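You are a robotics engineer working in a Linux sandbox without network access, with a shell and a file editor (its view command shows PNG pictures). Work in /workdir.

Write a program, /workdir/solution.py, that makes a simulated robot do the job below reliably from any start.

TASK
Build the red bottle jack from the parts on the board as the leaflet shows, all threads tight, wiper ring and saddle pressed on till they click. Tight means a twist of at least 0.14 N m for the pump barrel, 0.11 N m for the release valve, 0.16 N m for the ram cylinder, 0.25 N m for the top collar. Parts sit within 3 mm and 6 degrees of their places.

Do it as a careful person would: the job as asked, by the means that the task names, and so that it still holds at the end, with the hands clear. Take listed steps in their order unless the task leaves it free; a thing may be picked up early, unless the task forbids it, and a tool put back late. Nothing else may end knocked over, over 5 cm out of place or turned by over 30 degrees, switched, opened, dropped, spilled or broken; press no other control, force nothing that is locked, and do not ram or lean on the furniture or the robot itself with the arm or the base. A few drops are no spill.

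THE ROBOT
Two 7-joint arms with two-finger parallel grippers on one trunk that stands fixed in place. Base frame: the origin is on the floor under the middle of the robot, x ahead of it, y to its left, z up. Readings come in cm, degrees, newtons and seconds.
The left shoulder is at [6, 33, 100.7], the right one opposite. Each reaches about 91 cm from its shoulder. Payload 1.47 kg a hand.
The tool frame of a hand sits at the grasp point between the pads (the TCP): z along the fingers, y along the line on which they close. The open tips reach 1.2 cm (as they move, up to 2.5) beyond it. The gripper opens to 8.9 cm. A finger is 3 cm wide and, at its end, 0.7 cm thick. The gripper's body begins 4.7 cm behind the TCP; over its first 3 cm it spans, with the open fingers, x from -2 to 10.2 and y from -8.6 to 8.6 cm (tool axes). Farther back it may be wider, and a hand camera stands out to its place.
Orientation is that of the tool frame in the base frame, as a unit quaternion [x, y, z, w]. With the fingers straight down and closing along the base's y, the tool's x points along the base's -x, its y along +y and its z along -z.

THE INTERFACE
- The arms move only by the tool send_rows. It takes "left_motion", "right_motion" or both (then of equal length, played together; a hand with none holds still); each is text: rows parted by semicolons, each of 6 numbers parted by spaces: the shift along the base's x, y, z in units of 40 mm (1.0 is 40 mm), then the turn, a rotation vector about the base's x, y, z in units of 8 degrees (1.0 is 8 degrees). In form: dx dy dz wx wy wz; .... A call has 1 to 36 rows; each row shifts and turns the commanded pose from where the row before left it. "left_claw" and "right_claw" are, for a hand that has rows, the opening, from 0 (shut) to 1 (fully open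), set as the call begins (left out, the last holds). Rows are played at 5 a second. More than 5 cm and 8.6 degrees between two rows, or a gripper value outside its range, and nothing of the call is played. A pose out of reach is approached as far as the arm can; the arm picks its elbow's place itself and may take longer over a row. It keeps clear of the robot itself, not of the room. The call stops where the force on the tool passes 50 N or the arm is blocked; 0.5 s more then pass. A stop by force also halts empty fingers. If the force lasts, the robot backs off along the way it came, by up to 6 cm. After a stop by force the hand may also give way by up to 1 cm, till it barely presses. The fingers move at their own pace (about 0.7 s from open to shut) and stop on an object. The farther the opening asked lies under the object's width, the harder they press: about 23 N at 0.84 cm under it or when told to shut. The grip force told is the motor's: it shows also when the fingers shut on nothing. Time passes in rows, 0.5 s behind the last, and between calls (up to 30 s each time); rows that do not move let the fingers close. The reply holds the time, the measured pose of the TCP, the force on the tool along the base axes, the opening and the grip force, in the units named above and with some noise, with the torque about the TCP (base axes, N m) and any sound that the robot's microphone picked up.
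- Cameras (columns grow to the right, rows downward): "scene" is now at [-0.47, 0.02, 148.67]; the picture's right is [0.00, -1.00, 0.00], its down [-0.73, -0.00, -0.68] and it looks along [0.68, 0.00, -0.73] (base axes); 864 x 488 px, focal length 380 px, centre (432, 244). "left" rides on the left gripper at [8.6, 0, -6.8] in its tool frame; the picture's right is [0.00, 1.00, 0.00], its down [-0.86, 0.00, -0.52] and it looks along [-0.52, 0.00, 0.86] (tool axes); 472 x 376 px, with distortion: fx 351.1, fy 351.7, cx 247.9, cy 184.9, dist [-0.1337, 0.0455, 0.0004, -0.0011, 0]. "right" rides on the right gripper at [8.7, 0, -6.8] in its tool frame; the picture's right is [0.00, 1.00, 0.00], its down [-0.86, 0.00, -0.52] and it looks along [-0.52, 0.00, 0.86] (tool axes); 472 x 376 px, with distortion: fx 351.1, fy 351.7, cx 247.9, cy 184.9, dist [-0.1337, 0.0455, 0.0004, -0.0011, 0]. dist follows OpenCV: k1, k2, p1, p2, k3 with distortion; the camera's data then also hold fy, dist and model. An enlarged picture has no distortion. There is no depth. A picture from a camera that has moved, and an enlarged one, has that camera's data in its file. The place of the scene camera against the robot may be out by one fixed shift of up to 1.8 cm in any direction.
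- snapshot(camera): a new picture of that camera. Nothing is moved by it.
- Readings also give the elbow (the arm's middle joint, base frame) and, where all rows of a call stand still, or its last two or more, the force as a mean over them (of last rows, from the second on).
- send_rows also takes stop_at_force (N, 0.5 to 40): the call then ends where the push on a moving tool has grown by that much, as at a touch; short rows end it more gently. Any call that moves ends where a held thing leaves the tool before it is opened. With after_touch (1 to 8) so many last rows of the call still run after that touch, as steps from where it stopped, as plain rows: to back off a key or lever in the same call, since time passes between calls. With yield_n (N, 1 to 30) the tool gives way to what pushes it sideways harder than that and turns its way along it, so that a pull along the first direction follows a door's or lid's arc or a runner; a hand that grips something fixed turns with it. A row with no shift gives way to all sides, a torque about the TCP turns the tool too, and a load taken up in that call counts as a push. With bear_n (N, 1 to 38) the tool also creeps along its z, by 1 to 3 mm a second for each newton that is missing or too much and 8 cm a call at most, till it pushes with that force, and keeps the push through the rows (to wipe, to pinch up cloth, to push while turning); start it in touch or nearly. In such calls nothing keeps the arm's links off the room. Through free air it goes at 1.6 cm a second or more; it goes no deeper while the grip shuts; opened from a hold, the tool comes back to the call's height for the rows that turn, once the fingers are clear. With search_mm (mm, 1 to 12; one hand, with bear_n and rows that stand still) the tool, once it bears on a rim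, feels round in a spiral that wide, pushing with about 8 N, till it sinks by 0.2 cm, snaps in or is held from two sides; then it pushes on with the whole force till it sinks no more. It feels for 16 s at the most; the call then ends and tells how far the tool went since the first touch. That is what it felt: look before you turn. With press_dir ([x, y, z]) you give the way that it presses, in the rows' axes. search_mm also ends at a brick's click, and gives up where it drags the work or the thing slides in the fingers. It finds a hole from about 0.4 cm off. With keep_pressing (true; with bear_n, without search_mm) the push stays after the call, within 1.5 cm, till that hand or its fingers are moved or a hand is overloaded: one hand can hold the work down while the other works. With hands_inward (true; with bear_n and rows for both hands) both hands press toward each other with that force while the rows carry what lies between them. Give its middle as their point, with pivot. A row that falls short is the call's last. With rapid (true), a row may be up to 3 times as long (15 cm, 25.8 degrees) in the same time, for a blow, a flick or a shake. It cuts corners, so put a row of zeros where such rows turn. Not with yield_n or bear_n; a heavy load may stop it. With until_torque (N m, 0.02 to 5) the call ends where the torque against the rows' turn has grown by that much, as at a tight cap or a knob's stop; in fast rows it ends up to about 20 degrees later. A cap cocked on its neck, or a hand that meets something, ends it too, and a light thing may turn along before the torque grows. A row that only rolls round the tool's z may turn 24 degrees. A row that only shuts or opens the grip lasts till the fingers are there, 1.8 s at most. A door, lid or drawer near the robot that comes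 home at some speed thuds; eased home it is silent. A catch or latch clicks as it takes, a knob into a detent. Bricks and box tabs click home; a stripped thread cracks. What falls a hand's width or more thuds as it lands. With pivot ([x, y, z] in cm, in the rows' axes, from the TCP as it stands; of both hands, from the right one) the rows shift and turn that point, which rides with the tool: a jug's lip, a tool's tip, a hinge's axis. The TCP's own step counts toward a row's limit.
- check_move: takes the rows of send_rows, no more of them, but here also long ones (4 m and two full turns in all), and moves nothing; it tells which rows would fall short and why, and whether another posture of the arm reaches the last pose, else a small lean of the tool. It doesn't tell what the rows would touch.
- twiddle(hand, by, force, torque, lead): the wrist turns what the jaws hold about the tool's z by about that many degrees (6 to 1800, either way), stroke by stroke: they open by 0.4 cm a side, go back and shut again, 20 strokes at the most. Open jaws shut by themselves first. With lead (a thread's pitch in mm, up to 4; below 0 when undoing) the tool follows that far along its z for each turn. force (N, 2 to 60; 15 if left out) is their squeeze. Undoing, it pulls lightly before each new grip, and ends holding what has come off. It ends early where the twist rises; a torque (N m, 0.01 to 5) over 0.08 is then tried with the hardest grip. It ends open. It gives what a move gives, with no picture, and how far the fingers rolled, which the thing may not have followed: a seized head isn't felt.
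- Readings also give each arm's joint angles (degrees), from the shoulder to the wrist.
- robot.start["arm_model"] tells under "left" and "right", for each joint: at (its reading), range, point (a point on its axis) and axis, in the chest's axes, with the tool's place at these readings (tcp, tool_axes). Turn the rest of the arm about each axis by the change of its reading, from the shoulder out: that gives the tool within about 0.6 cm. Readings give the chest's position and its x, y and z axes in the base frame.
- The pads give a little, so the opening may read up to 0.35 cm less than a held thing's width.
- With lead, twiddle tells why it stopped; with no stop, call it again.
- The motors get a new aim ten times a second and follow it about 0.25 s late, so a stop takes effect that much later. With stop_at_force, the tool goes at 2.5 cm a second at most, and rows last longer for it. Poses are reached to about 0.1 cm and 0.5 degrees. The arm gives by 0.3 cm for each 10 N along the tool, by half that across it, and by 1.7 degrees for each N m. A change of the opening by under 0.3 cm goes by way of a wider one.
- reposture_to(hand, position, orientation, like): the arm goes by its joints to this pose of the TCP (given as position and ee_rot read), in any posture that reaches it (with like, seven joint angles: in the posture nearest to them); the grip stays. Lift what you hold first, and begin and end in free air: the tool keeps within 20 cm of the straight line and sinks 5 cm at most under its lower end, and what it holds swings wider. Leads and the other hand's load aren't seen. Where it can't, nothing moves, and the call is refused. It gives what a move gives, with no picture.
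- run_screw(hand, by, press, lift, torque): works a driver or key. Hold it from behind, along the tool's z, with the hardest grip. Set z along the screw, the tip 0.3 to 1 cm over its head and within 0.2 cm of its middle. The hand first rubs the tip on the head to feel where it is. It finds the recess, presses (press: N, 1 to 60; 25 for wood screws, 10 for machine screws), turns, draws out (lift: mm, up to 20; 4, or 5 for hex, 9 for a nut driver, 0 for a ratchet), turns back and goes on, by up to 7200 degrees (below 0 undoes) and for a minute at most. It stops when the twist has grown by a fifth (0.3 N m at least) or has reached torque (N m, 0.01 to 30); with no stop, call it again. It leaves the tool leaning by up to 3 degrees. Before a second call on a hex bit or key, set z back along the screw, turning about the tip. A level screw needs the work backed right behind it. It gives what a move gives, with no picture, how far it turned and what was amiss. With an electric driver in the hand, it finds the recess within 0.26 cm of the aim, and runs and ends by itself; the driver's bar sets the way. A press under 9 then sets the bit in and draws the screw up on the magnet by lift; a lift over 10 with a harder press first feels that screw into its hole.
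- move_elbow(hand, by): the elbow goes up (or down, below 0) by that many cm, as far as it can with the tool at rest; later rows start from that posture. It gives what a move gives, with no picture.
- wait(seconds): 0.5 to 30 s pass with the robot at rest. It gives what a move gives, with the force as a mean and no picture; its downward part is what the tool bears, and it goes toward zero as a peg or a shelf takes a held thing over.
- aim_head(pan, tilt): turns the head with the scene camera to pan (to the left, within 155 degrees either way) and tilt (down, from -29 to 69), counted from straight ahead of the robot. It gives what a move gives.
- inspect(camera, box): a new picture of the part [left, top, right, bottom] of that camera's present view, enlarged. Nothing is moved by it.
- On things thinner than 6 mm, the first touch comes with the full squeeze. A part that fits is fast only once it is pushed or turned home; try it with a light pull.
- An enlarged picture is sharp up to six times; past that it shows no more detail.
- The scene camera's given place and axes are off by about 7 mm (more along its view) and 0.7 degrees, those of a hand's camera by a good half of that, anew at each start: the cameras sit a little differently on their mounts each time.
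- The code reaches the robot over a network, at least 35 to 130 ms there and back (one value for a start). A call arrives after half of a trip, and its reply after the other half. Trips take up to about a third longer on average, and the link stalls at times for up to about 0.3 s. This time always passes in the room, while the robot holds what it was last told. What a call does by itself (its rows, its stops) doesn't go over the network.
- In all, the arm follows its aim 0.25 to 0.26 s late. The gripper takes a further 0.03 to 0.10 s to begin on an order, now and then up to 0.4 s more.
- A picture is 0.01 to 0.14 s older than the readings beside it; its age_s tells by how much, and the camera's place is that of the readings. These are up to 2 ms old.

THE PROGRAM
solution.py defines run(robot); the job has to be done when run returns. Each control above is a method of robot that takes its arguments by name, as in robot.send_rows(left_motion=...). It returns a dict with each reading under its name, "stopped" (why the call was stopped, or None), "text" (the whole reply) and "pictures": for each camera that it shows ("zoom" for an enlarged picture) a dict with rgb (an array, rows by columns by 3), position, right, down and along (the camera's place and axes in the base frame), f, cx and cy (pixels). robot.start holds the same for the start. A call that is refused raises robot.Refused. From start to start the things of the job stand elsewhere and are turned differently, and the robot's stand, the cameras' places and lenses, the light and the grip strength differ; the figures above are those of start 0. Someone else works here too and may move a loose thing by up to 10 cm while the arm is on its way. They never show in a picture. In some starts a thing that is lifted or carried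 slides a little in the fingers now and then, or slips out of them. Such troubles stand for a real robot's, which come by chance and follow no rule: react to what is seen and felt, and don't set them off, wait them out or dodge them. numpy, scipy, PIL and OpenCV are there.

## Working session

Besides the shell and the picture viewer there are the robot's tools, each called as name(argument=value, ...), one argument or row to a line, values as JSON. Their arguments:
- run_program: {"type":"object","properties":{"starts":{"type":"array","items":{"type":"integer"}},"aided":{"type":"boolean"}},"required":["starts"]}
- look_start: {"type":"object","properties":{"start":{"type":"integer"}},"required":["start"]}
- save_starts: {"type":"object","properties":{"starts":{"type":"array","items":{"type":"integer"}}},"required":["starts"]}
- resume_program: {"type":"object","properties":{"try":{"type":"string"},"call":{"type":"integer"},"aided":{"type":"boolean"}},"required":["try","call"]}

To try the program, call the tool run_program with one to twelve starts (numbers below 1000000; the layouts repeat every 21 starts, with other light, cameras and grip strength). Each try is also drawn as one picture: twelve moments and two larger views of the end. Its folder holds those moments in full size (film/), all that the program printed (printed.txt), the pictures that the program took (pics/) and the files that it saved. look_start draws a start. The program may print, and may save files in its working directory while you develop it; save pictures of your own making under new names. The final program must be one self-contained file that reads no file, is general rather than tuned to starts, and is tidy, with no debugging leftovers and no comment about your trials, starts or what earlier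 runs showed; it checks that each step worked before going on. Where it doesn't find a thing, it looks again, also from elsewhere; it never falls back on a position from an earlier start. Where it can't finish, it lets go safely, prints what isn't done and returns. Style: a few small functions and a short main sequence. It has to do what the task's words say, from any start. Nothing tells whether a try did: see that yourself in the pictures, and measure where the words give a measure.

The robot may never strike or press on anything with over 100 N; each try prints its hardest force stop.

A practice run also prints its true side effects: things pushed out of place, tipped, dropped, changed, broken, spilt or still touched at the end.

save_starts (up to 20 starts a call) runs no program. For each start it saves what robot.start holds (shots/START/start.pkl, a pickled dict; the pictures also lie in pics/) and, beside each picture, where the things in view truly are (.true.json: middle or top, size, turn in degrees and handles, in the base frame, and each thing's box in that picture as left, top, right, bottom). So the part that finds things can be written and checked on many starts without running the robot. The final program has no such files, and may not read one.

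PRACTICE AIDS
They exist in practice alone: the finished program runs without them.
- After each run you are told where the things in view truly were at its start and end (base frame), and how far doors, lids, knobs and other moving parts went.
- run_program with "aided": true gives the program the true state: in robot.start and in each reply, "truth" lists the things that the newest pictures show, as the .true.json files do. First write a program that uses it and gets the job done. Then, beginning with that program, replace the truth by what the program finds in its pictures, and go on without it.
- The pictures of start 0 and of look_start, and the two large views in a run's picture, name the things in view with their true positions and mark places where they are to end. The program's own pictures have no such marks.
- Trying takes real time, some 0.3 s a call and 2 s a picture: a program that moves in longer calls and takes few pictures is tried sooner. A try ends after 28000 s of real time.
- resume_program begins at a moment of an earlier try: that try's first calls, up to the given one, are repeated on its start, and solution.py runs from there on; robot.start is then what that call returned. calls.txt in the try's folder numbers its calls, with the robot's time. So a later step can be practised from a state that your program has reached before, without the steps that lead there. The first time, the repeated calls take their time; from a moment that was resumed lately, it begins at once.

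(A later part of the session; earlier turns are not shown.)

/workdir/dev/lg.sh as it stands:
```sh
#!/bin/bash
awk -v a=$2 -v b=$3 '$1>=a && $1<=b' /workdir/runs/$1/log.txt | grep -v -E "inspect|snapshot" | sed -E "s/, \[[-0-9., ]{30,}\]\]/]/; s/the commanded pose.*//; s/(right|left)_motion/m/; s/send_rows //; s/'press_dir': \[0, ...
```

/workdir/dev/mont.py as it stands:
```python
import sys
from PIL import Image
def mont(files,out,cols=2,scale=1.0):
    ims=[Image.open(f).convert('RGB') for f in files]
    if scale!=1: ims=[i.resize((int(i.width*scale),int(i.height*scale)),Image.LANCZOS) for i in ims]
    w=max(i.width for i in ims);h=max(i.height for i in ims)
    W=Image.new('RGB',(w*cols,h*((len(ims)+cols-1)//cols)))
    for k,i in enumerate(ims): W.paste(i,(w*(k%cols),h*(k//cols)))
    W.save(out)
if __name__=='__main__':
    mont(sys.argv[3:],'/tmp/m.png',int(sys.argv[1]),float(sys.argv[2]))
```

run_program(
  starts=[317,300,301,302,303,304,306,310,312,314,320],
)

```text
start 317: the program ran to its end; ended at 2049 s after 1400 calls; force stops 0; side effects: none; picture: runs/034_start317/film.png
truly, at the start (base frame, cm): check valve middle [71.2, -5.7, 86.7], turned 92.0 degrees; pump plunger middle [47.7, -2.1, 88.7], turned -2.0 degrees; tank seal middle [54.0, 29.5, 88.9], turned -90.0 degrees; oil tank middle [66.5, 31.4, 92.2], turned 29.0 degrees; ram middle [63.0, -3.8, 94.5], turned -90.0 degrees; pump barrel middle [50.1, -14.9, 89.7], turned 33.0 degrees; release valve middle [53.5, 21.2, 89.4], turned -90.0 degrees; ram cylinder middle [48.9, 3.8, 93.0], turned -79.0 degrees; top collar middle [55.6, -22.7, 88.0], turned -90.0 degrees; wiper ring middle [52.7, 13.5, 89.0], turned -90.0 degrees; saddle middle [72.8, 7.0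, 87.1], turned 167.0 degrees; vice jaw middle [45.8, -33.5, 93.0], slid to 0.0 (shut 0.0, open 8.0); vice screw bar middle [38.3, -33.5, 90.6], turned to 0.0 degrees (shut 0.0, open 200.0); jack board middle [58.5, 9.0, 87.7], turned -90.0 degrees; jack base middle [62.0, 9.0, 89.1], turned -90.0 degrees
truly, at the end (base frame, cm): pump plunger middle [61.9, 3.8, 93.9], turned 98.0 degrees; tank seal middle [62.0, 9.0, 89.7], turned 70.0 degrees; oil tank middle [62.0, 9.0, 94.8], turned -93.0 degrees; ram middle [62.1, 9.0, 96.5], turned -73.0 degrees; pump barrel middle [62.0, 3.8, 92.5], turned 109.0 degrees; release valve middle [62.1, 14.2, 90.3], turned 96.0 degrees; ram cylinder middle [62.0, 9.0, 95.0], turned 174.0 degrees; top collar middle [62.0, 9.0, 100.8], turned 50.0 degrees; wiper ring middle [62.0, 9.0, 102.6], turned -35.0 degrees; saddle middle [62.1, 9.0, 103.6], turned -179.0 degrees; vice jaw middle [45.8, -33.5, 93.0], slid to 0.0 (shut 0.0, open 8.0); vice screw bar middle [38.3, -33.5, 90.6], turned to 0.0 degrees (shut 0.0, open 200.0); jack leaflet middle [59.3, 61.9, 99.3], turned -91.0 degrees
truly, parts that move: vice jaw slides from 0 (shut) to 80 (open) mm: 0 at the start, 0 to 0 on the way, 0 at the end; vice screw bar turns from 0 (shut) to 200 (open) degrees: 0 at the start, 0 to 0 on the way, 0 at the end; rag drawer slides from 0 (shut) to 320 (open) mm: 0 at the start, 0 to 0 on the way, 0 at the end; tool drawer slides from 0 (shut) to 320 (open) mm: 0 at the start, 0 to 0 on the way, 0 at the end
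Trying again, as the check valve is no longer where it was.
Looking for the check valve.
The check valve is fitted.
Trying again, as the pump barrel is not in the fingers as it should be.
The pump barrel slipped out of the fingers.
The pump barrel is fitted.
The pump plunger is fitted.
The release valve is fitted.
The ram cylinder is fitted.
The tank seal is fitted.
The oil tank is fitted.
The ram is fitted.
The top collar is fitted.
The wiper ring is fitted.
The saddle is fitted.
The jack is built.

start 300: the program ran to its end; ended at 1761 s after 1285 calls; force stops 0; side effects: none; picture: runs/034_start300/film.png
truly, at the start (base frame, cm): check valve middle [58.3, -1.2, 88.3], turned 93.0 degrees; pump plunger middle [51.3, -14.9, 88.7], turned 5.0 degrees; tank seal middle [59.0, 19.5, 88.9], turned -90.0 degrees; oil tank middle [69.5, 21.8, 92.2], turned -166.0 degrees; ram middle [68.0, -13.8, 94.5], turned -90.0 degrees; pump barrel middle [51.9, -31.6, 88.3], turned -167.0 degrees; release valve middle [58.5, 11.2, 89.4], turned -90.0 degrees; ram cylinder middle [63.0, 26.4, 93.0], turned -10.0 degrees; top collar middle [70.7, -29.8, 88.4], turned 52.0 degrees; wiper ring middle [57.7, 3.5, 89.0], turned -90.0 degrees; saddle middle [54.6, 10.7, 88.5], turned -40.0 degrees; vice screw bar middle [43.3, -43.5, 90.6], turned to 0.0 degrees (shut 0.0, open 200.0); vice jaw middle [50.7, -43.5, 93.0], slid to 0.0 (shut 0.0, open 8.0); jack board middle [63.5, -1.0, 87.7], turned -90.0 degrees; jack base middle [67.0, -1.0, 89.1], turned -90.0 degrees
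truly, at the end (base frame, cm): check valve middle [66.9, -6.2, 89.1], turned 145.0 degrees; pump plunger middle [66.9, -6.2, 93.9], turned -72.0 degrees; tank seal middle [66.9, -1.0, 89.7], turned 89.0 degrees; oil tank middle [67.0, -1.0, 94.8], turned 106.0 degrees; ram middle [67.1, -1.0, 96.5], turned -40.0 degrees; pump barrel middle [66.9, -6.2, 92.5], turned -81.0 degrees; release valve middle [67.1, 4.2, 90.3], turned 93.0 degrees; ram cylinder middle [67.0, -1.0, 95.0], turned -12.0 degrees; top collar middle [67.0, -1.0, 100.8], turned 171.0 degrees; wiper ring middle [67.0, -1.0, 102.6], turned -130.0 degrees; saddle middle [67.1, -1.0, 103.6], turned 67.0 degrees; vice jaw middle [50.7, -43.5, 93.0], slid to 0.0 (shut 0.0, open 8.0); vice screw bar middle [43.3, -43.5, 90.6], turned to 0.0 degrees (shut 0.0, open 200.0); jack leaflet middle [64.1, 55.4, 99.3], turned -91.0 degrees
truly, parts that move: vice screw bar turns from 0 (shut) to 200 (open) degrees: 0 at the start, 0 to 0 on the way, 0 at the end; vice jaw slides from 0 (shut) to 80 (open) mm: 0 at the start, 0 to 0 on the way, 0 at the end; rag drawer slides from 0 (shut) to 320 (open) mm: 0 at the start, 0 to 0 on the way, 0 at the end; tool drawer slides from 0 (shut) to 320 (open) mm: 0 at the start, 0 to 0 on the way, 0 at the end
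Trying again, as the check valve is no longer where it was.
Looking for the check valve.
The check valve is fitted.
The pump barrel is fitted.
The pump plunger is fitted.
The release valve is fitted.
The ram cylinder is fitted.
The tank seal is fitted.
The oil tank is fitted.
The ram is fitted.
The top collar is fitted.
The wiper ring is fitted.
The saddle is fitted.
The jack is built.

start 301: the program ran to its end; ended at 1583 s after 1104 calls; force stops 0; side effects: none; picture: runs/034_start301/film.png
truly, at the start (base frame, cm): check valve middle [69.8, -16.8, 86.9], turned -143.0 degrees; pump plunger middle [71.2, -10.3, 86.7], turned 109.0 degrees; tank seal middle [54.0, 29.5, 88.9], turned -90.0 degrees; oil tank middle [62.4, 35.5, 92.2], turned -178.0 degrees; ram middle [63.0, -3.8, 94.5], turned -90.0 degrees; pump barrel middle [47.1, -11.5, 88.3], turned -171.0 degrees; release valve middle [53.5, 21.2, 89.4], turned -90.0 degrees; ram cylinder middle [72.5, 27.9, 91.6], turned 38.0 degrees; top collar middle [57.3, -21.9, 87.2], turned -69.0 degrees; wiper ring middle [52.7, 13.5, 89.0], turned -90.0 degrees; saddle middle [64.9, -21.2, 87.1], turned 165.0 degrees; jack leaflet middle [60.5, 66.3, 99.3], turned -90.0 degrees; vice jaw middle [45.8, -33.5, 93.0], slid to 0.0 (shut 0.0, open 8.0); vice screw bar middle [38.3, -33.5, 90.6], turned to 0.0 degrees (shut 0.0, open 200.0)
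truly, at the end (base frame, cm): pump plunger middle [62.0, 3.8, 93.9], turned 98.0 degrees; tank seal middle [62.0, 8.9, 89.7], turned 73.0 degrees; oil tank middle [62.1, 8.9, 94.8], turned -20.0 degrees; ram middle [62.0, 8.9, 96.5], turned -77.0 degrees; pump barrel middle [61.9, 3.7, 92.5], turned 176.0 degrees; release valve middle [62.1, 14.2, 90.3], turned -87.0 degrees; ram cylinder middle [62.0, 8.9, 95.0], turned 88.0 degrees; top collar middle [62.0, 8.9, 100.8], turned 28.0 degrees; wiper ring middle [62.0, 8.9, 102.6], turned -165.0 degrees; saddle middle [62.0, 8.9, 103.6], turned 115.0 degrees; vice jaw middle [45.8, -33.5, 93.0], slid to 0.0 (shut 0.0, open 8.0); vice screw bar middle [38.3, -33.5, 90.6], turned to 0.0 degrees (shut 0.0, open 200.0); jack leaflet middle [60.5, 66.3, 99.3], turned -90.0 degrees
truly, parts that move: vice jaw slides from 0 (shut) to 80 (open) mm: 0 at the start, 0 to 0 on the way, 0 at the end; vice screw bar turns from 0 (shut) to 200 (open) degrees: 0 at the start, 0 to 0 on the way, 0 at the end; tool drawer slides from 0 (shut) to 320 (open) mm: 0 at the start, 0 to 0 on the way, 0 at the end; rag drawer slides from 0 (shut) to 320 (open) mm: 0 at the start, 0 to 0 on the way, 0 at the end
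The check valve is fitted.
The pump barrel is fitted.
The pump plunger is fitted.
The release valve is fitted.
The ram cylinder is fitted.
The tank seal is fitted.
The oil tank is fitted.
The ram is fitted.
The top collar is fitted.
The wiper ring is fitted.
The saddle is fitted.
The jack is built.

start 302: the program ran to its end; ended at 3760 s after 2696 calls; force stops 0; side effects: none; picture: runs/034_start302/film.png
truly, at the start (base frame, cm): check valve middle [56.9, -25.7, 88.3], turned 25.0 degrees; pump plunger middle [57.5, -17.1, 90.1], turned 96.0 degrees; tank seal middle [54.0, 14.5, 88.9], turned -90.0 degrees; oil tank middle [61.3, 12.1, 92.2], turned 12.0 degrees; ram middle [63.0, -18.8, 94.5], turned -90.0 degrees; pump barrel middle [58.7, -38.1, 87.1], turned -177.0 degrees; release valve middle [53.5, 6.2, 89.4], turned -90.0 degrees; ram cylinder middle [70.7, 17.0, 91.6], turned 149.0 degrees; top collar middle [67.3, -28.6, 88.6], turned -14.0 degrees; wiper ring middle [52.7, -1.5, 89.0], turned -90.0 degrees; saddle middle [70.9, -10.7, 87.1], turned -92.0 degrees; vice screw bar middle [38.3, -48.5, 90.6], turned to 0.0 degrees (shut 0.0, open 200.0); vice jaw middle [45.7, -48.5, 93.0], slid to 0.0 (shut 0.0, open 8.0); jack board middle [58.5, -6.0, 87.7], turned -90.0 degrees; jack base middle [62.0, -6.0, 89.1], turned -90.0 degrees
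truly, at the end (base frame, cm): check valve middle [61.9, -11.2, 89.1], turned 43.0 degrees; pump plunger middle [61.9, -11.2, 93.9], turned 108.0 degrees; tank seal middle [62.0, -6.0, 89.7], turned -143.0 degrees; oil tank middle [62.0, -6.0, 94.8], turned 84.0 degrees; ram middle [62.0, -6.0, 96.5], turned 16.0 degrees; pump barrel middle [61.9, -11.2, 92.5], turned -88.0 degrees; release valve middle [62.1, -0.8, 90.3], turned 92.0 degrees; ram cylinder middle [62.0, -6.0, 95.0], turned 118.0 degrees; top collar middle [62.0, -6.0, 100.8], turned 115.0 degrees; wiper ring middle [62.0, -6.0, 102.6], turned -127.0 degrees; saddle middle [62.0, -6.0, 103.6], turned -136.0 degrees; vice jaw middle [45.7, -48.5, 93.0], slid to 0.0 (shut 0.0, open 8.0); vice screw bar middle [38.3, -48.5, 90.6], turned to 0.0 degrees (shut 0.0, open 200.0); jack leaflet middle [58.8, 46.2, 99.3], turned -87.0 degrees
truly, parts that move: vice screw bar turns from 0 (shut) to 200 (open) degrees: 0 at the start, 0 to 0 on the way, 0 at the end; vice jaw slides from 0 (shut) to 80 (open) mm: 0 at the start, 0 to 0 on the way, 0 at the end; rag drawer slides from 0 (shut) to 320 (open) mm: 0 at the start, 0 to 0 on the way, 0 at the end; tool drawer slides from 0 (shut) to 320 (open) mm: 0 at the start, 0 to 0 on the way, 0 at the end
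The check valve is fitted.
Looking for the pump barrel.
Looking for the pump barrel.
Looking for the pump barrel.
Held up, as the pump barrel is nowhere to be seen.
Looking for the pump barrel.
Looking for the pump barrel.
Looking for the pump barrel.
Held up, as the pump barrel is nowhere to be seen.
The pump barrel is fitted.
The pump plunger is fitted.
The release valve is fitted.
The ram cylinder is fitted.
The tank seal is fitted.
The oil tank is fitted.
The ram is fitted.
The top collar is fitted.
The wiper ring is fitted.
The saddle is fitted.
The jack is built.

start 303: the program ran to its end; ended at 1573 s after 1060 calls; force stops 0; side effects: none; picture: runs/034_start303/film.png
truly, at the start (base frame, cm): check valve middle [51.7, 10.3, 86.7], turned 93.0 degrees; pump plunger middle [52.4, 1.4, 88.7], turned 142.0 degrees; tank seal middle [59.0, 24.5, 88.9], turned -90.0 degrees; oil tank middle [71.4, 25.9, 92.2], turned 122.0 degrees; ram middle [68.0, -8.8, 94.5], turned -90.0 degrees; pump barrel middle [76.8, -2.6, 88.3], turned -15.0 degrees; release valve middle [58.5, 16.2, 89.4], turned -90.0 degrees; ram cylinder middle [63.8, 30.5, 93.0], turned -107.0 degrees; top collar middle [71.1, -18.5, 88.6], turned -90.0 degrees; wiper ring middle [57.7, 8.5, 89.0], turned -90.0 degrees; saddle middle [63.8, -14.9, 88.5], turned -139.0 degrees; vice screw bar middle [43.3, -38.5, 90.6], turned to 0.0 degrees (shut 0.0, open 200.0); vice jaw middle [50.7, -38.5, 93.0], slid to 0.0 (shut 0.0, open 8.0); jack board middle [63.5, 4.0, 87.7], turned -90.0 degrees; jack base middle [67.0, 4.0, 89.1], turned -90.0 degrees
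truly, at the end (base frame, cm): check valve middle [67.0, -1.3, 89.1], turned -45.0 degrees; pump plunger middle [67.0, -1.3, 93.9], turned -179.0 degrees; tank seal middle [67.0, 3.9, 89.7], turned 85.0 degrees; oil tank middle [67.1, 3.9, 94.8], turned -6.0 degrees; ram middle [67.0, 3.9, 96.5], turned -65.0 degrees; pump barrel middle [67.0, -1.3, 92.5], turned 26.0 degrees; release valve middle [67.1, 9.1, 90.3], turned 93.0 degrees; ram cylinder middle [67.0, 3.9, 95.0], turned -71.0 degrees; top collar middle [67.0, 3.9, 100.8], turned -44.0 degrees; wiper ring middle [67.0, 3.9, 102.5], turned -39.0 degrees; saddle middle [67.0, 3.9, 103.6], turned -176.0 degrees; vice jaw middle [50.7, -38.5, 93.0], slid to 0.0 (shut 0.0, open 8.0); vice screw bar middle [43.3, -38.5, 90.6], turned to 0.0 degrees (shut 0.0, open 200.0); jack leaflet middle [64.4, 59.4, 99.3], turned -88.0 degrees
truly, parts that move: vice screw bar turns from 0 (shut) to 200 (open) degrees: 0 at the start, 0 to 0 on the way, 0 at the end; vice jaw slides from 0 (shut) to 80 (open) mm: 0 at the start, 0 to 0 on the way, 0 at the end; rag drawer slides from 0 (shut) to 320 (open) mm: 0 at the start, 0 to 0 on the way, 0 at the end; tool drawer slides from 0 (shut) to 320 (open) mm: 0 at the start, 0 to 0 on the way, 0 at the end
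The check valve is fitted.
The pump barrel is fitted.
The pump plunger is fitted.
The release valve is fitted.
The ram cylinder is fitted.
The tank seal is fitted.
The oil tank is fitted.
The ram is fitted.
The top collar is fitted.
The wiper ring is fitted.
The saddle is fitted.
The jack is built.

start 304: the program ran to its end; ended at 1637 s after 1147 calls; force stops 0; side effects: none; picture: runs/034_start304/film.png
truly, at the start (base frame, cm): check valve middle [54.7, -26.7, 86.9], turned -15.0 degrees; pump plunger middle [48.5, 2.0, 88.0], turned 51.0 degrees; tank seal middle [54.0, 24.5, 88.9], turned -90.0 degrees; oil tank middle [66.6, 25.2, 92.2], turned -117.0 degrees; ram middle [63.0, -8.8, 94.5], turned -90.0 degrees; pump barrel middle [49.9, -5.3, 89.7], turned 154.0 degrees; release valve middle [53.5, 16.2, 89.4], turned -90.0 degrees; ram cylinder middle [67.4, 14.4, 93.0], turned 47.0 degrees; top collar middle [60.1, -27.8, 87.2], turned 85.0 degrees; wiper ring middle [52.7, 8.5, 89.0], turned -90.0 degrees; saddle middle [46.2, 22.0, 87.4], turned -92.0 degrees; vice jaw middle [45.7, -38.5, 93.0], slid to 0.0 (shut 0.0, open 8.0); vice screw bar middle [38.3, -38.5, 90.6], turned to 0.0 degrees (shut 0.0, open 200.0); jack board middle [58.5, 4.0, 87.7], turned -90.0 degrees; jack base middle [62.0, 4.0, 89.1], turned -90.0 degrees
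truly, at the end (base frame, cm): pump plunger middle [61.9, -1.2, 93.9], turned -16.0 degrees; tank seal middle [62.0, 4.0, 89.7], turned 82.0 degrees; oil tank middle [62.0, 4.0, 94.8], turned 119.0 degrees; ram middle [62.0, 4.0, 96.5], turned -140.0 degrees; pump barrel middle [61.9, -1.2, 92.5], turned -96.0 degrees; release valve middle [62.1, 9.2, 90.3], turned -92.0 degrees; ram cylinder middle [62.0, 4.0, 95.0], turned 133.0 degrees; top collar middle [62.0, 4.0, 100.8], turned -119.0 degrees; wiper ring middle [62.0, 4.0, 102.6], turned -47.0 degrees; saddle middle [62.0, 4.0, 103.6], turned 144.0 degrees; vice jaw middle [45.7, -38.5, 93.0], slid to 0.0 (shut 0.0, open 8.0); vice screw bar middle [38.3, -38.5, 90.6], turned to 0.0 degrees (shut 0.0, open 200.0); jack leaflet middle [59.4, 56.2, 99.3], turned -94.0 degrees
truly, parts that move: vice jaw slides from 0 (shut) to 80 (open) mm: 0 at the start, 0 to 0 on the way, 0 at the end; vice screw bar turns from 0 (shut) to 200 (open) degrees: 0 at the start, 0 to 0 on the way, 0 at the end; tool drawer slides from 0 (shut) to 320 (open) mm: 0 at the start, 0 to 0 on the way, 0 at the end; rag drawer slides from 0 (shut) to 320 (open) mm: 0 at the start, 0 to 0 on the way, 0 at the end
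The check valve is fitted.
The pump barrel is fitted.
The pump plunger is fitted.
The release valve is fitted.
The ram cylinder is fitted.
The tank seal is fitted.
The oil tank is fitted.
The ram is fitted.
The top collar is fitted.
The wiper ring is fitted.
The saddle is fitted.
The jack is built.

start 306: the program ran to its end; ended at 1858 s after 1305 calls; force stops 0; side effects: none; picture: runs/034_start306/film.png
truly, at the start (base frame, cm): check valve middle [57.2, 4.2, 88.3], turned 27.0 degrees; pump plunger middle [53.5, -26.7, 86.8], turned 169.0 degrees; tank seal middle [59.0, 24.5, 88.9], turned -90.0 degrees; oil tank middle [70.8, 25.6, 92.2], turned -109.0 degrees; ram middle [68.0, -8.8, 94.5], turned -90.0 degrees; pump barrel middle [66.4, -28.5, 87.1], turned 176.0 degrees; release valve middle [58.5, 16.2, 89.4], turned -90.0 degrees; ram cylinder middle [62.7, 31.0, 93.0], turned 38.0 degrees; top collar middle [63.9, -16.5, 88.6], turned -173.0 degrees; wiper ring middle [57.7, 8.5, 89.0], turned -90.0 degrees; saddle middle [75.7, -15.2, 87.1], turned 88.0 degrees; vice screw bar middle [43.3, -38.5, 90.6], turned to 0.0 degrees (shut 0.0, open 200.0); vice jaw middle [50.7, -38.5, 93.0], slid to 0.0 (shut 0.0, open 8.0); jack board middle [63.5, 4.0, 87.7], turned -90.0 degrees; jack base middle [67.0, 4.0, 89.1], turned -90.0 degrees
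truly, at the end (base frame, cm): check valve middle [66.9, -1.2, 89.1], turned 146.0 degrees; pump plunger middle [66.9, -1.2, 93.9], turned -146.0 degrees; tank seal middle [67.0, 4.0, 89.7], turned 95.0 degrees; oil tank middle [67.1, 4.0, 94.8], turned -129.0 degrees; ram middle [67.1, 4.0, 96.5], turned -72.0 degrees; pump barrel middle [67.0, -1.2, 92.5], turned -24.0 degrees; release valve middle [67.1, 9.2, 90.3], turned 88.0 degrees; ram cylinder middle [67.0, 4.0, 95.0], turned -28.0 degrees; top collar middle [67.0, 4.0, 100.8], turned -123.0 degrees; wiper ring middle [67.0, 4.0, 102.6], turned -40.0 degrees; saddle middle [67.1, 4.0, 103.6], turned -175.0 degrees; vice jaw middle [50.7, -38.5, 93.0], slid to 0.0 (shut 0.0, open 8.0); vice screw bar middle [43.3, -38.5, 90.6], turned to 0.0 degrees (shut 0.0, open 200.0); jack leaflet middle [63.5, 57.9, 99.3], turned -86.0 degrees
truly, parts that move: vice screw bar turns from 0 (shut) to 200 (open) degrees: 0 at the start, 0 to 0 on the way, 0 at the end; vice jaw slides from 0 (shut) to 80 (open) mm: 0 at the start, 0 to 0 on the way, 0 at the end; rag drawer slides from 0 (shut) to 320 (open) mm: 0 at the start, 0 to 0 on the way, 0 at the end; tool drawer slides from 0 (shut) to 320 (open) mm: 0 at the start, 0 to 0 on the way, 0 at the end
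The check valve is fitted.
The pump barrel is fitted.
Trying again, as the fingers met something beside the pump plunger.
The pump plunger is fitted.
The release valve is fitted.
The ram cylinder is fitted.
The tank seal is fitted.
The oil tank is fitted.
The ram is fitted.
The top collar is fitted.
The wiper ring is fitted.
The saddle is fitted.
The jack is built.

start 310: the program ran to its end; ended at 4081 s after 3314 calls; force stops 0; side effects: bj check on the floor; picture: runs/034_start310/film.png
truly, at the start (base frame, cm): check valve middle [50.8, 1.0, 86.7], turned -90.0 degrees; pump plunger middle [60.4, -16.3, 90.1], turned -8.0 degrees; tank seal middle [59.0, 9.5, 88.9], turned -90.0 degrees; oil tank middle [72.9, 13.7, 92.2], turned -156.0 degrees; ram middle [68.0, -23.8, 94.5], turned -90.0 degrees; pump barrel middle [76.1, -36.2, 87.1], turned 90.0 degrees; release valve middle [58.5, 1.2, 89.4], turned -90.0 degrees; ram cylinder middle [72.2, 5.8, 93.0], turned -126.0 degrees; top collar middle [69.3, -29.7, 88.6], turned 87.0 degrees; wiper ring middle [57.7, -6.5, 89.0], turned -90.0 degrees; saddle middle [61.1, 21.7, 87.1], turned -119.0 degrees; vice screw bar middle [43.3, -53.5, 90.6], turned to 0.0 degrees (shut 0.0, open 200.0); vice jaw middle [50.7, -53.5, 93.0], slid to 0.0 (shut 0.0, open 8.0)
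truly, at the end (base frame, cm): pump plunger middle [60.4, -16.3, 90.1], turned -8.0 degrees; tank seal middle [59.0, 9.5, 88.9], turned -90.0 degrees; oil tank middle [64.1, -34.0, 92.2], turned 85.0 degrees; ram middle [68.0, -23.8, 94.5], turned -90.0 degrees; pump barrel middle [76.1, -36.2, 87.1], turned 90.0 degrees; release valve middle [58.5, 1.2, 89.4], turned -90.0 degrees; ram cylinder middle [72.2, 5.8, 93.0], turned -126.0 degrees; top collar middle [69.3, -29.7, 88.6], turned 87.0 degrees; wiper ring middle [57.7, -6.5, 89.0], turned -90.0 degrees; saddle middle [61.1, 21.7, 87.1], turned -119.0 degrees; vice screw bar middle [43.3, -53.5, 90.6], turned to 0.0 degrees (shut 0.0, open 200.0); vice jaw middle [50.7, -53.5, 93.0], slid to 0.0 (shut 0.0, open 8.0); jack leaflet middle [63.7, 46.2, 99.3], turned -88.0 degrees
truly, parts that move: vice screw bar turns from 0 (shut) to 200 (open) degrees: 0 at the start, 0 to 0 on the way, 0 at the end; vice jaw slides from 0 (shut) to 80 (open) mm: 0 at the start, 0 to 0 on the way, 0 at the end; rag drawer slides from 0 (shut) to 320 (open) mm: 0 at the start, 0 to 0 on the way, 0 at the end; tool drawer slides from 0 (shut) to 320 (open) mm: 0 at the start, 0 to 0 on the way, 0 at the end
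Trying again, as the right arm did not get there (stopped in row 1 (right hand): the held thing left the tool; the commanded pose is now the measured one).
The check valve slipped out of the fingers.
Looking for the check valve.
Looking for the check valve.
Looking for the check valve.
Looking for the check valve.
Held up, as the check valve is nowhere to be seen.
Looking for the check valve.
Looking for the check valve.
Looking for the check valve.
Held up, as the check valve is nowhere to be seen.
Looking for the check valve.
Looking for the check valve.
Looking for the check valve.
Held up, as the check valve is nowhere to be seen.
Not fitted: check valve, pump barrel, pump plunger, release valve, ram cylinder, tank seal, oil tank, ram, top collar, wiper ring, saddle

start 312: the program ran to its end; ended at 1862 s after 1344 calls; force stops 0; side effects: none; picture: runs/034_start312/film.png
truly, at the start (base frame, cm): check valve middle [38.8, 58.5, 88.3], turned -31.0 degrees; pump plunger middle [47.1, 34.4, 88.7], turned -109.0 degrees; tank seal middle [27.9, 62.6, 88.9], turned -45.0 degrees; oil tank middle [43.7, 79.4, 88.7], turned -41.0 degrees; ram middle [57.8, 45.4, 94.5], turned -45.0 degrees; pump barrel middle [46.4, 40.9, 89.7], turned 89.0 degrees; release valve middle [33.4, 56.4, 89.4], turned -45.0 degrees; ram cylinder middle [37.0, 43.4, 91.6], turned 168.0 degrees; top collar middle [63.1, 22.6, 88.2], turned 112.0 degrees; wiper ring middle [38.3, 50.4, 89.0], turned -45.0 degrees; saddle middle [70.0, 28.2, 87.1], turned 153.0 degrees; jack board middle [45.6, 51.3, 87.7], turned -45.0 degrees; jack base middle [48.1, 53.8, 89.1], turned -45.0 degrees; vice screw bar middle [61.4, 6.9, 90.6], turned to 0.0 degrees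 (shut 0.0, open 200.0); vice jaw middle [66.6, 12.2, 93.0], slid to 0.0 (shut 0.0, open 8.0); sanding block middle [53.0, 70.7, 87.5], turned 13.0 degrees
truly, at the end (base frame, cm): check valve middle [51.7, 50.1, 89.1], turned -82.0 degrees; pump plunger middle [51.8, 50.1, 93.9], turned -115.0 degrees; tank seal middle [48.1, 53.8, 89.7], turned 115.0 degrees; oil tank middle [48.1, 53.8, 94.8], turned -142.0 degrees; ram middle [48.1, 53.8, 96.5], turned -50.0 degrees; pump barrel middle [51.7, 50.1, 92.5], turned 6.0 degrees; release valve middle [44.5, 57.5, 90.3], turned 133.0 degrees; ram cylinder middle [48.1, 53.8, 95.0], turned -178.0 degrees; top collar middle [48.1, 53.8, 100.8], turned 101.0 degrees; wiper ring middle [48.1, 53.8, 102.6], turned -75.0 degrees; saddle middle [48.1, 53.8, 103.6], turned 112.0 degrees; vice screw bar middle [61.4, 6.9, 90.6], turned to 0.0 degrees (shut 0.0, open 200.0); vice jaw middle [66.6, 12.2, 93.0], slid to 0.0 (shut 0.0, open 8.0); jack leaflet middle [9.3, 88.2, 99.3], turned -50.0 degrees
truly, parts that move: vice screw bar turns from 0 (shut) to 200 (open) degrees: 0 at the start, 0 to 0 on the way, 0 at the end; vice jaw slides from 0 (shut) to 80 (open) mm: 0 at the start, 0 to 0 on the way, 0 at the end; tool drawer slides from 0 (shut) to 320 (open) mm: 0 at the start, 0 to 0 on the way, 0 at the end; rag drawer slides from 0 (shut) to 320 (open) mm: 0 at the start, 0 to 0 on the way, 0 at the end
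The check valve is fitted.
The pump barrel is fitted.
The pump plunger is fitted.
The release valve is fitted.
The ram cylinder is fitted.
The tank seal is fitted.
The oil tank is fitted.
The ram is fitted.
The top collar is fitted.
The wiper ring is fitted.
The saddle is fitted.
The jack is built.

start 314: the program ran to its end; ended at 1896 s after 1303 calls; force stops 0; side effects: none; picture: runs/034_start314/film.png
truly, at the start (base frame, cm): check valve middle [65.1, -17.8, 88.3], turned -171.0 degrees; pump plunger middle [51.2, -12.1, 88.7], turned 145.0 degrees; tank seal middle [59.0, 29.5, 88.9], turned -90.0 degrees; oil tank middle [72.2, 27.9, 92.2], turned -67.0 degrees; ram middle [68.0, -3.8, 94.5], turned -90.0 degrees; pump barrel middle [54.3, -0.6, 89.7], turned -25.0 degrees; release valve middle [58.5, 21.2, 89.4], turned -90.0 degrees; ram cylinder middle [72.2, 19.2, 93.0], turned -112.0 degrees; top collar middle [70.8, -10.4, 88.6], turned 85.0 degrees; wiper ring middle [57.7, 13.5, 89.0], turned -90.0 degrees; saddle middle [51.9, 28.7, 87.1], turned 131.0 degrees; vice screw bar middle [43.3, -33.5, 90.6], turned to 0.0 degrees (shut 0.0, open 200.0); vice jaw middle [50.8, -33.5, 93.0], slid to 0.0 (shut 0.0, open 8.0); jack board middle [63.5, 9.0, 87.7], turned -90.0 degrees; jack base middle [67.0, 9.0, 89.1], turned -90.0 degrees
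truly, at the end (base frame, cm): pump plunger middle [67.0, 3.7, 93.9], turned 118.0 degrees; tank seal middle [67.0, 8.9, 89.7], turned 86.0 degrees; oil tank middle [67.0, 8.9, 94.8], turned -24.0 degrees; ram middle [67.1, 8.9, 96.5], turned -85.0 degrees; pump barrel middle [67.0, 3.7, 92.5], turned -39.0 degrees; release valve middle [67.1, 14.1, 90.3], turned 89.0 degrees; ram cylinder middle [67.0, 8.9, 95.0], turned 22.0 degrees; top collar middle [67.0, 8.9, 100.8], turned 121.0 degrees; wiper ring middle [67.0, 8.9, 102.6], turned 152.0 degrees; saddle middle [67.1, 8.9, 103.6], turned 91.0 degrees; vice jaw middle [50.8, -33.5, 93.0], slid to 0.0 (shut 0.0, open 8.0); vice screw bar middle [43.3, -33.5, 90.6], turned to 0.0 degrees (shut 0.0, open 200.0); jack leaflet middle [62.1, 61.2, 99.3], turned -89.0 degrees
truly, parts that move: vice screw bar turns from 0 (shut) to 200 (open) degrees: 0 at the start, 0 to 0 on the way, 0 at the end; vice jaw slides from 0 (shut) to 80 (open) mm: 0 at the start, 0 to 0 on the way, 0 at the end; rag drawer slides from 0 (shut) to 320 (open) mm: 0 at the start, 0 to 0 on the way, 0 at the end; tool drawer slides from 0 (shut) to 320 (open) mm: 0 at the start, 0 to 0 on the way, 0 at the end
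The check valve is fitted.
The pump barrel is fitted.
The pump plunger is fitted.
The release valve is fitted.
The ram cylinder is fitted.
The tank seal is fitted.
The oil tank is fitted.
The ram is fitted.
The top collar is fitted.
The wiper ring is fitted.
The saddle is fitted.
The jack is built.

start 320: the program ran to its end; ended at 1534 s after 1028 calls; force stops 0; side effects: none; picture: runs/034_start320/film.png
truly, at the start (base frame, cm): check valve middle [41.8, 15.8, 86.7], turned -90.0 degrees; pump plunger middle [66.2, -8.4, 88.7], turned -174.0 degrees; tank seal middle [49.0, 24.5, 88.9], turned -90.0 degrees; oil tank middle [60.5, 27.3, 92.2], turned 27.0 degrees; ram middle [58.0, -8.8, 94.5], turned -90.0 degrees; pump barrel middle [62.1, -10.4, 89.7], turned -27.0 degrees; release valve middle [48.5, 16.2, 89.4], turned -90.0 degrees; ram cylinder middle [54.2, 15.0, 93.0], turned -108.0 degrees; top collar middle [58.3, -26.9, 87.2], turned 162.0 degrees; wiper ring middle [47.7, 8.5, 89.0], turned -90.0 degrees; saddle middle [67.5, 1.3, 87.1], turned -40.0 degrees; vice jaw middle [40.7, -38.5, 93.0], slid to 0.0 (shut 0.0, open 8.0); jack board middle [53.5, 4.0, 87.7], turned -90.0 degrees; jack base middle [57.0, 4.0, 89.1], turned -90.0 degrees; vice screw bar middle [33.3, -38.5, 90.6], turned to 0.0 degrees (shut 0.0, open 200.0)
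truly, at the end (base frame, cm): check valve middle [57.0, -1.1, 89.1], turned 41.0 degrees; pump plunger middle [57.0, -1.2, 93.9], turned -156.0 degrees; tank seal middle [57.1, 4.0, 89.7], turned 77.0 degrees; oil tank middle [57.0, 4.1, 94.8], turned 19.0 degrees; ram middle [57.0, 4.0, 96.5], turned -96.0 degrees; pump barrel middle [57.0, -1.1, 92.5], turned -138.0 degrees; release valve middle [57.1, 9.2, 90.3], turned 89.0 degrees; ram cylinder middle [57.1, 4.1, 95.0], turned 93.0 degrees; top collar middle [57.1, 4.1, 100.8], turned -23.0 degrees; wiper ring middle [57.1, 4.1, 102.6], turned 85.0 degrees; saddle middle [57.0, 4.0, 103.6], turned -74.0 degrees; vice jaw middle [40.7, -38.5, 93.0], slid to 0.0 (shut 0.0, open 8.0); vice screw bar middle [33.3, -38.5, 90.6], turned to 0.0 degrees (shut 0.0, open 200.0); jack leaflet middle [55.7, 59.5, 99.3], turned -90.0 degrees
truly, parts that move: vice jaw slides from 0 (shut) to 80 (open) mm: 0 at the start, 0 to 0 on the way, 0 at the end; vice screw bar turns from 0 (shut) to 200 (open) degrees: 0 at the start, 0 to 0 on the way, 0 at the end; rag drawer slides from 0 (shut) to 320 (open) mm: 0 at the start, 0 to 0 on the way, 0 at the end; tool drawer slides from 0 (shut) to 320 (open) mm: 0 at the start, 0 to 0 on the way, 0 at the end
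The check valve is fitted.
The pump barrel is fitted.
The pump plunger is fitted.
The release valve is fitted.
The ram cylinder is fitted.
The tank seal is fitted.
The oil tank is fitted.
The ram is fitted.
The top collar is fitted.
The wiper ring is fitted.
The saddle is fitted.
The jack is built.
```

```bash
cd /workdir; sort -n -k2 /tmp/mem.log | head -2; sed -n '7,34p' runs/034_start310/trace.txt | cut -c1-200; n=$(grep -m1 TROUBLE runs/034_start310/trace.txt | awk '{print $NF}'); dev/lg.sh 034_start310 $((n-16)) $((n+3)) 260
```

```text
03:59:28 1311
03:59:20 1336
 #1 examine slr 1.32 tilt 180.0
 #2 examine slr 1.22 tilt 0.0
 #3 examine slr 0.8 tilt 0.0
 #4 around slrrrr 0.97 tilt 0.0
 #5 examine slr 1.19 tilt 0.0
 #6 examine slr 1.24 tilt 0.0
 #7 examine slr 1.23 tilt 180.0
 #8 examine slr 1.18 tilt 180.0
 #9 examine slr 1.29 tilt 90.0
 #10 around slrlll 1.33 tilt 90.0
 #11 examine sr 1.11 tilt 180.0
 #12 examine slr 1.24 tilt 0.0
 #13 examine slr 0.99 tilt 90.0
 #14 around slrrrr 1.02 tilt 92.47
STATE 0 call 191 t 235.2 cpu 59s rss 433MB
 #15 still slr 1.29 tilt 90.0
check valve right pitch -0.0 w 1.48 5.4 True t 235.2 call 194
 #16 take slr 1.15 [0.01 0.01 0. ] tilt 90.0
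 shut 1.51 [ 0. 0. -0.2] 27.3
 SOUND 216 ['heard: thud']
 SOUND 217 ['heard: thud, thud', 'stopped in row 1 (right hand): the held thing left the tool; the commanded pose is now the measured one']
TROUBLE the right arm did not get there (stopped in row 1 (right hand): the held thing left the tool; the commanded pose is now the measured one) call 217
 board check 0.65 [-0.01 -0.01] 0.0
 #17 still slr 0.22 tilt 90.0
 #18 examine slr 0.22 tilt 90.0
 #19 around slrlll 0.1 tilt 90.0
 #20 tipped slrlll -0.25 tilt 90.0
calibration 4635 9838 0.29 [ 0.03 0.03 0. 0.01 -0.03 -0.03 -0.01 0.03 -0.02 0.03 0.02 -0.06 0.19 -0.07 -0.02 -0.04 -0.12 -0.01]
201 t254.0 move_elbow {hand: right by: 25} [[41.03 -14.45 114.0] [-0.6 0.3 -0.6] [-0.01 -0.02 0.02] 2.37] [right hand out of reach approached as far as the arm can: row 1]
202 t257.3 {m: 14r} [[43.09 -0.4 107.71] [-0.2 0.3 0.8] [0.0 -0.02 0.03] 2.37] []
203 t266.7 {m: 14r stop_at_force: 7} [[48.64 1.28 89.96] [0.0 0.2 0.2] [0.04 -0.03 0.0] 2.37] []
204 t267.5 {m: 1r} [[48.62 1.3 89.96] [0.1 0.6 0.0] [0.04 -0.01 0.03] 2.37] []
208 t268.6 {m: 1r stop_at_force: 6} [[48.43 1.44 90.03] [-0.2 0.5 -0.4] [-0.06 0.0 0.01] 2.37] []
209 t269.4 {m: 1r stop_at_force: 6} [[48.39 1.29 90.14] [-0.4 0.4 -0.6] [0.01 0.01 0.03] 2.37] []
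210 t271.5 {m: 8r stop_at_force: 5} [[48.45 1.08 87.94] [0.6 0.1 0.0] [0.01 0.0 0.02] 2.37] []
211 t272.3 {m: 1r stop_at_force: 6} [[48.32 1.21 88.03] [0.3 -0.3 -0.5] [0.01 0.02 0.04] 2.37] []
212 t273.0 {m: 1r stop_at_force: 6} [[48.41 1.11 87.93] [-0.9 -0.2 0.4] [0.01 -0.02 0.02] 2.37] []
213 t274.0 {m: 1r right_claw: 0.0} [[48.39 1.13 87.94] [0.0 0.0 -0.2] [0.0 -0.03 -0.02] 1.51] []
214 t275.8 {m: 6r stop_at_force: 10} [[48.41 1.06 90.48] [-0.8 -0.2 0.4] [0.06 0.04 -0.01] 1.51] []
215 t275.8 check_move {m: 19r}  [every row is in reach]
216 t277.1 {m: 3r} [[48.39 1.16 98.26] [-0.7 -0.2 0.6] [-0.03 -0.01 -0.04] 0.0] [heard: thud]
217 t278.0 {m: 8r stop_at_force: 7} [[48.59 0.93 98.25] [-0.5 -0.4 -0.2] [-0.03 -0.02 0.03] 0.0] [heard: thud thud stopped in row 1 (right hand): the held thing left the tool; 
218 t279.0 {m: 2r} [[48.57 1.06 98.18] [0.4 0.9 -0.1] [-0.02 -0.02 0.02] 0.0] []
219 t281.4 {m: 9r stop_at_force: 7} [[48.65 1.04 102.16] [0.0 -0.1 -0.1] [-0.01 0.01 -0.02] 0.0] []
220 t281.4 check_move {m: 36r}  [every row is in reach]
```

```bash
cd /workdir; grep -n 'STATE\|HELD\|^pump barrel' runs/034_start302/trace.txt | cut -c1-100 | head; sed -n '7,62p' runs/034_start302/trace.txt | cut -c1-100
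```

```text
26:STATE 0 call 202 t 264.8 cpu 64s rss 433MB
35:STATE 1 call 241 t 334.2 cpu 68s rss 433MB
117:HELD UP Traceback (most recent call last): File "solution.py", line 1861, in run build(site) ~~~
141:STATE 1 call 1074 t 1404.0 cpu 322s rss 479MB
224:HELD UP Traceback (most recent call last): File "solution.py", line 1861, in run build(site) ~~~
241:STATE 1 call 1862 t 2421.9 cpu 560s rss 479MB
243:pump barrel right pitch -60.0 w 2.06 10.71 True t 2421.9 call 1865
254:pump barrel right pitch 10.0 w 2.06 4.16 True t 2510.8 call 1913
267:STATE 2 call 2029 t 2703.1 cpu 570s rss 479MB
276:STATE 3 call 2073 t 2761.9 cpu 574s rss 479MB
 #1 examine slr 1.31 tilt 0.0
 #2 examine slr 1.2 tilt 0.0
 #3 examine slr 0.9 tilt 0.0
 #4 examine slr 1.21 tilt 180.0
 #5 examine slr 1.2 tilt 0.0
 #6 examine slr 1.24 tilt 0.0
 #7 examine slr 1.07 tilt 0.0
 #8 examine slr 1.24 tilt 180.0
 #9 examine slr 0.96 tilt 0.0
 #10 examine slr 1.2 tilt 0.0
 #11 examine slr 0.43 tilt 89.3
 #12 around slrrrr 0.49 tilt 90.0
 #13 tipped slrrrr 0.5 tilt 90.0
 #14 examine slr 0.37 tilt 90.0
 #15 around slrrrr 0.37 tilt 90.0
 #16 tipped slrrrr 0.63 tilt 90.0
 #17 examine sl 0.16 tilt 90.0
 #18 around slrrr 0.37 tilt 83.58
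 #19 tipped slrrr 0.38 tilt 81.76
STATE 0 call 202 t 264.8 cpu 64s rss 433MB
 #20 still slr 1.22 tilt 0.0
check valve right pitch -0.0 w 1.48 3.01 True t 264.8 call 205
 #21 take slr 1.19 [-0.03 0.03 0. ] tilt 0.0
 shut 1.53 [-0.7 -0.1 -0.8] 28.2
 #22 held slr 0.67 [0. 0. 0.] 0.0 tilt 0.16
 entered False [ 0.02 -5.25 2.93] [-0.6 1.1 1.3]
 lowered [ 0.02 -5.25 2.93] [-0.6 1.1 1.3] 
 #23 seated slr 1.03 [ 0.05 -0.01 0.02] tilt 0.0
STATE 1 call 241 t 334.2 cpu 68s rss 433MB
 #24 still slr 0.21 tilt 90.0
 #25 examine slr 0.28 tilt 90.0
 #26 around slrrrr 0.35 tilt 90.0
 #27 tipped slrrrr 0.35 tilt 90.0
calibration 3990 9119 0.29 [ 0.03 -0.01 -0.07 -0.03 -0.03 -0.06 -0.01 0.02 -0.06 -0. 0.01 0.02 -0.01
board 0.66 [-0.02 0.01 0.05]
board 0.66 [-0.02 0.01 0.05]
board ERR [ 0.02 0.03 -0.01] 21
leaflet 0.62 [-3.1 52.23]
 #28 examine slr 1.3 tilt 180.0
 #29 examine slr 1.2 tilt 0.0
 #30 examine slr 0.91 tilt 0.0
 #31 examine slr 1.2 tilt 0.0
 #32 examine slr 1.21 tilt 0.0
 #33 examine slr 1.24 tilt 180.0
 #34 examine slr 1.06 tilt 0.0
 #35 examine slr 0.97 tilt 0.0
 #36 examine slr 1.21 tilt 0.0
 #37 examine slr 0.42 tilt 82.29
 #38 around slrrrr 0.42 tilt 76.93
 #39 tipped slrrrr 0.51 tilt 90.0
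 #40 examine slr 0.31 tilt 90.0
 #41 around slrrrr 0.29 tilt 90.0
 #42 tipped slrrrr 0.32 tilt 90.0
 #43 examine sl 0.33 tilt 90.0
 #44 around slrrr 0.41 tilt 90.0
 #45 tipped slrrr 0.43 tilt 90.0
```

```bash
cd /workdir; sed -n '225,246p' runs/034_start302/trace.txt | cut -c1-100 | tail -9; o=runs/034_start302/ov; python3 dev/mont.py 1 0.8 $o/012_*.jpg $o/016_*.jpg $o/018_*.jpg $o/038_*.jpg
```

```text
 #182 examine slr 1.23 tilt 0.0
 #183 examine slr 0.91 tilt 90.0
 #184 around slrrrr 0.99 tilt 90.0
STATE 1 call 1862 t 2421.9 cpu 560s rss 479MB
 #185 still slr 0.9 tilt 90.0
pump barrel right pitch -60.0 w 2.06 10.71 True t 2421.9 call 1865
 #186 take slr 0.84 [ 0.01 -0.02 0. ] tilt 90.0
 shut 1.98 [0.5 0.4 0.3] 27.7
 #187 held slr 0.55 [ 0.12 -0.03 -0.25] -0.0 tilt 0.3
```

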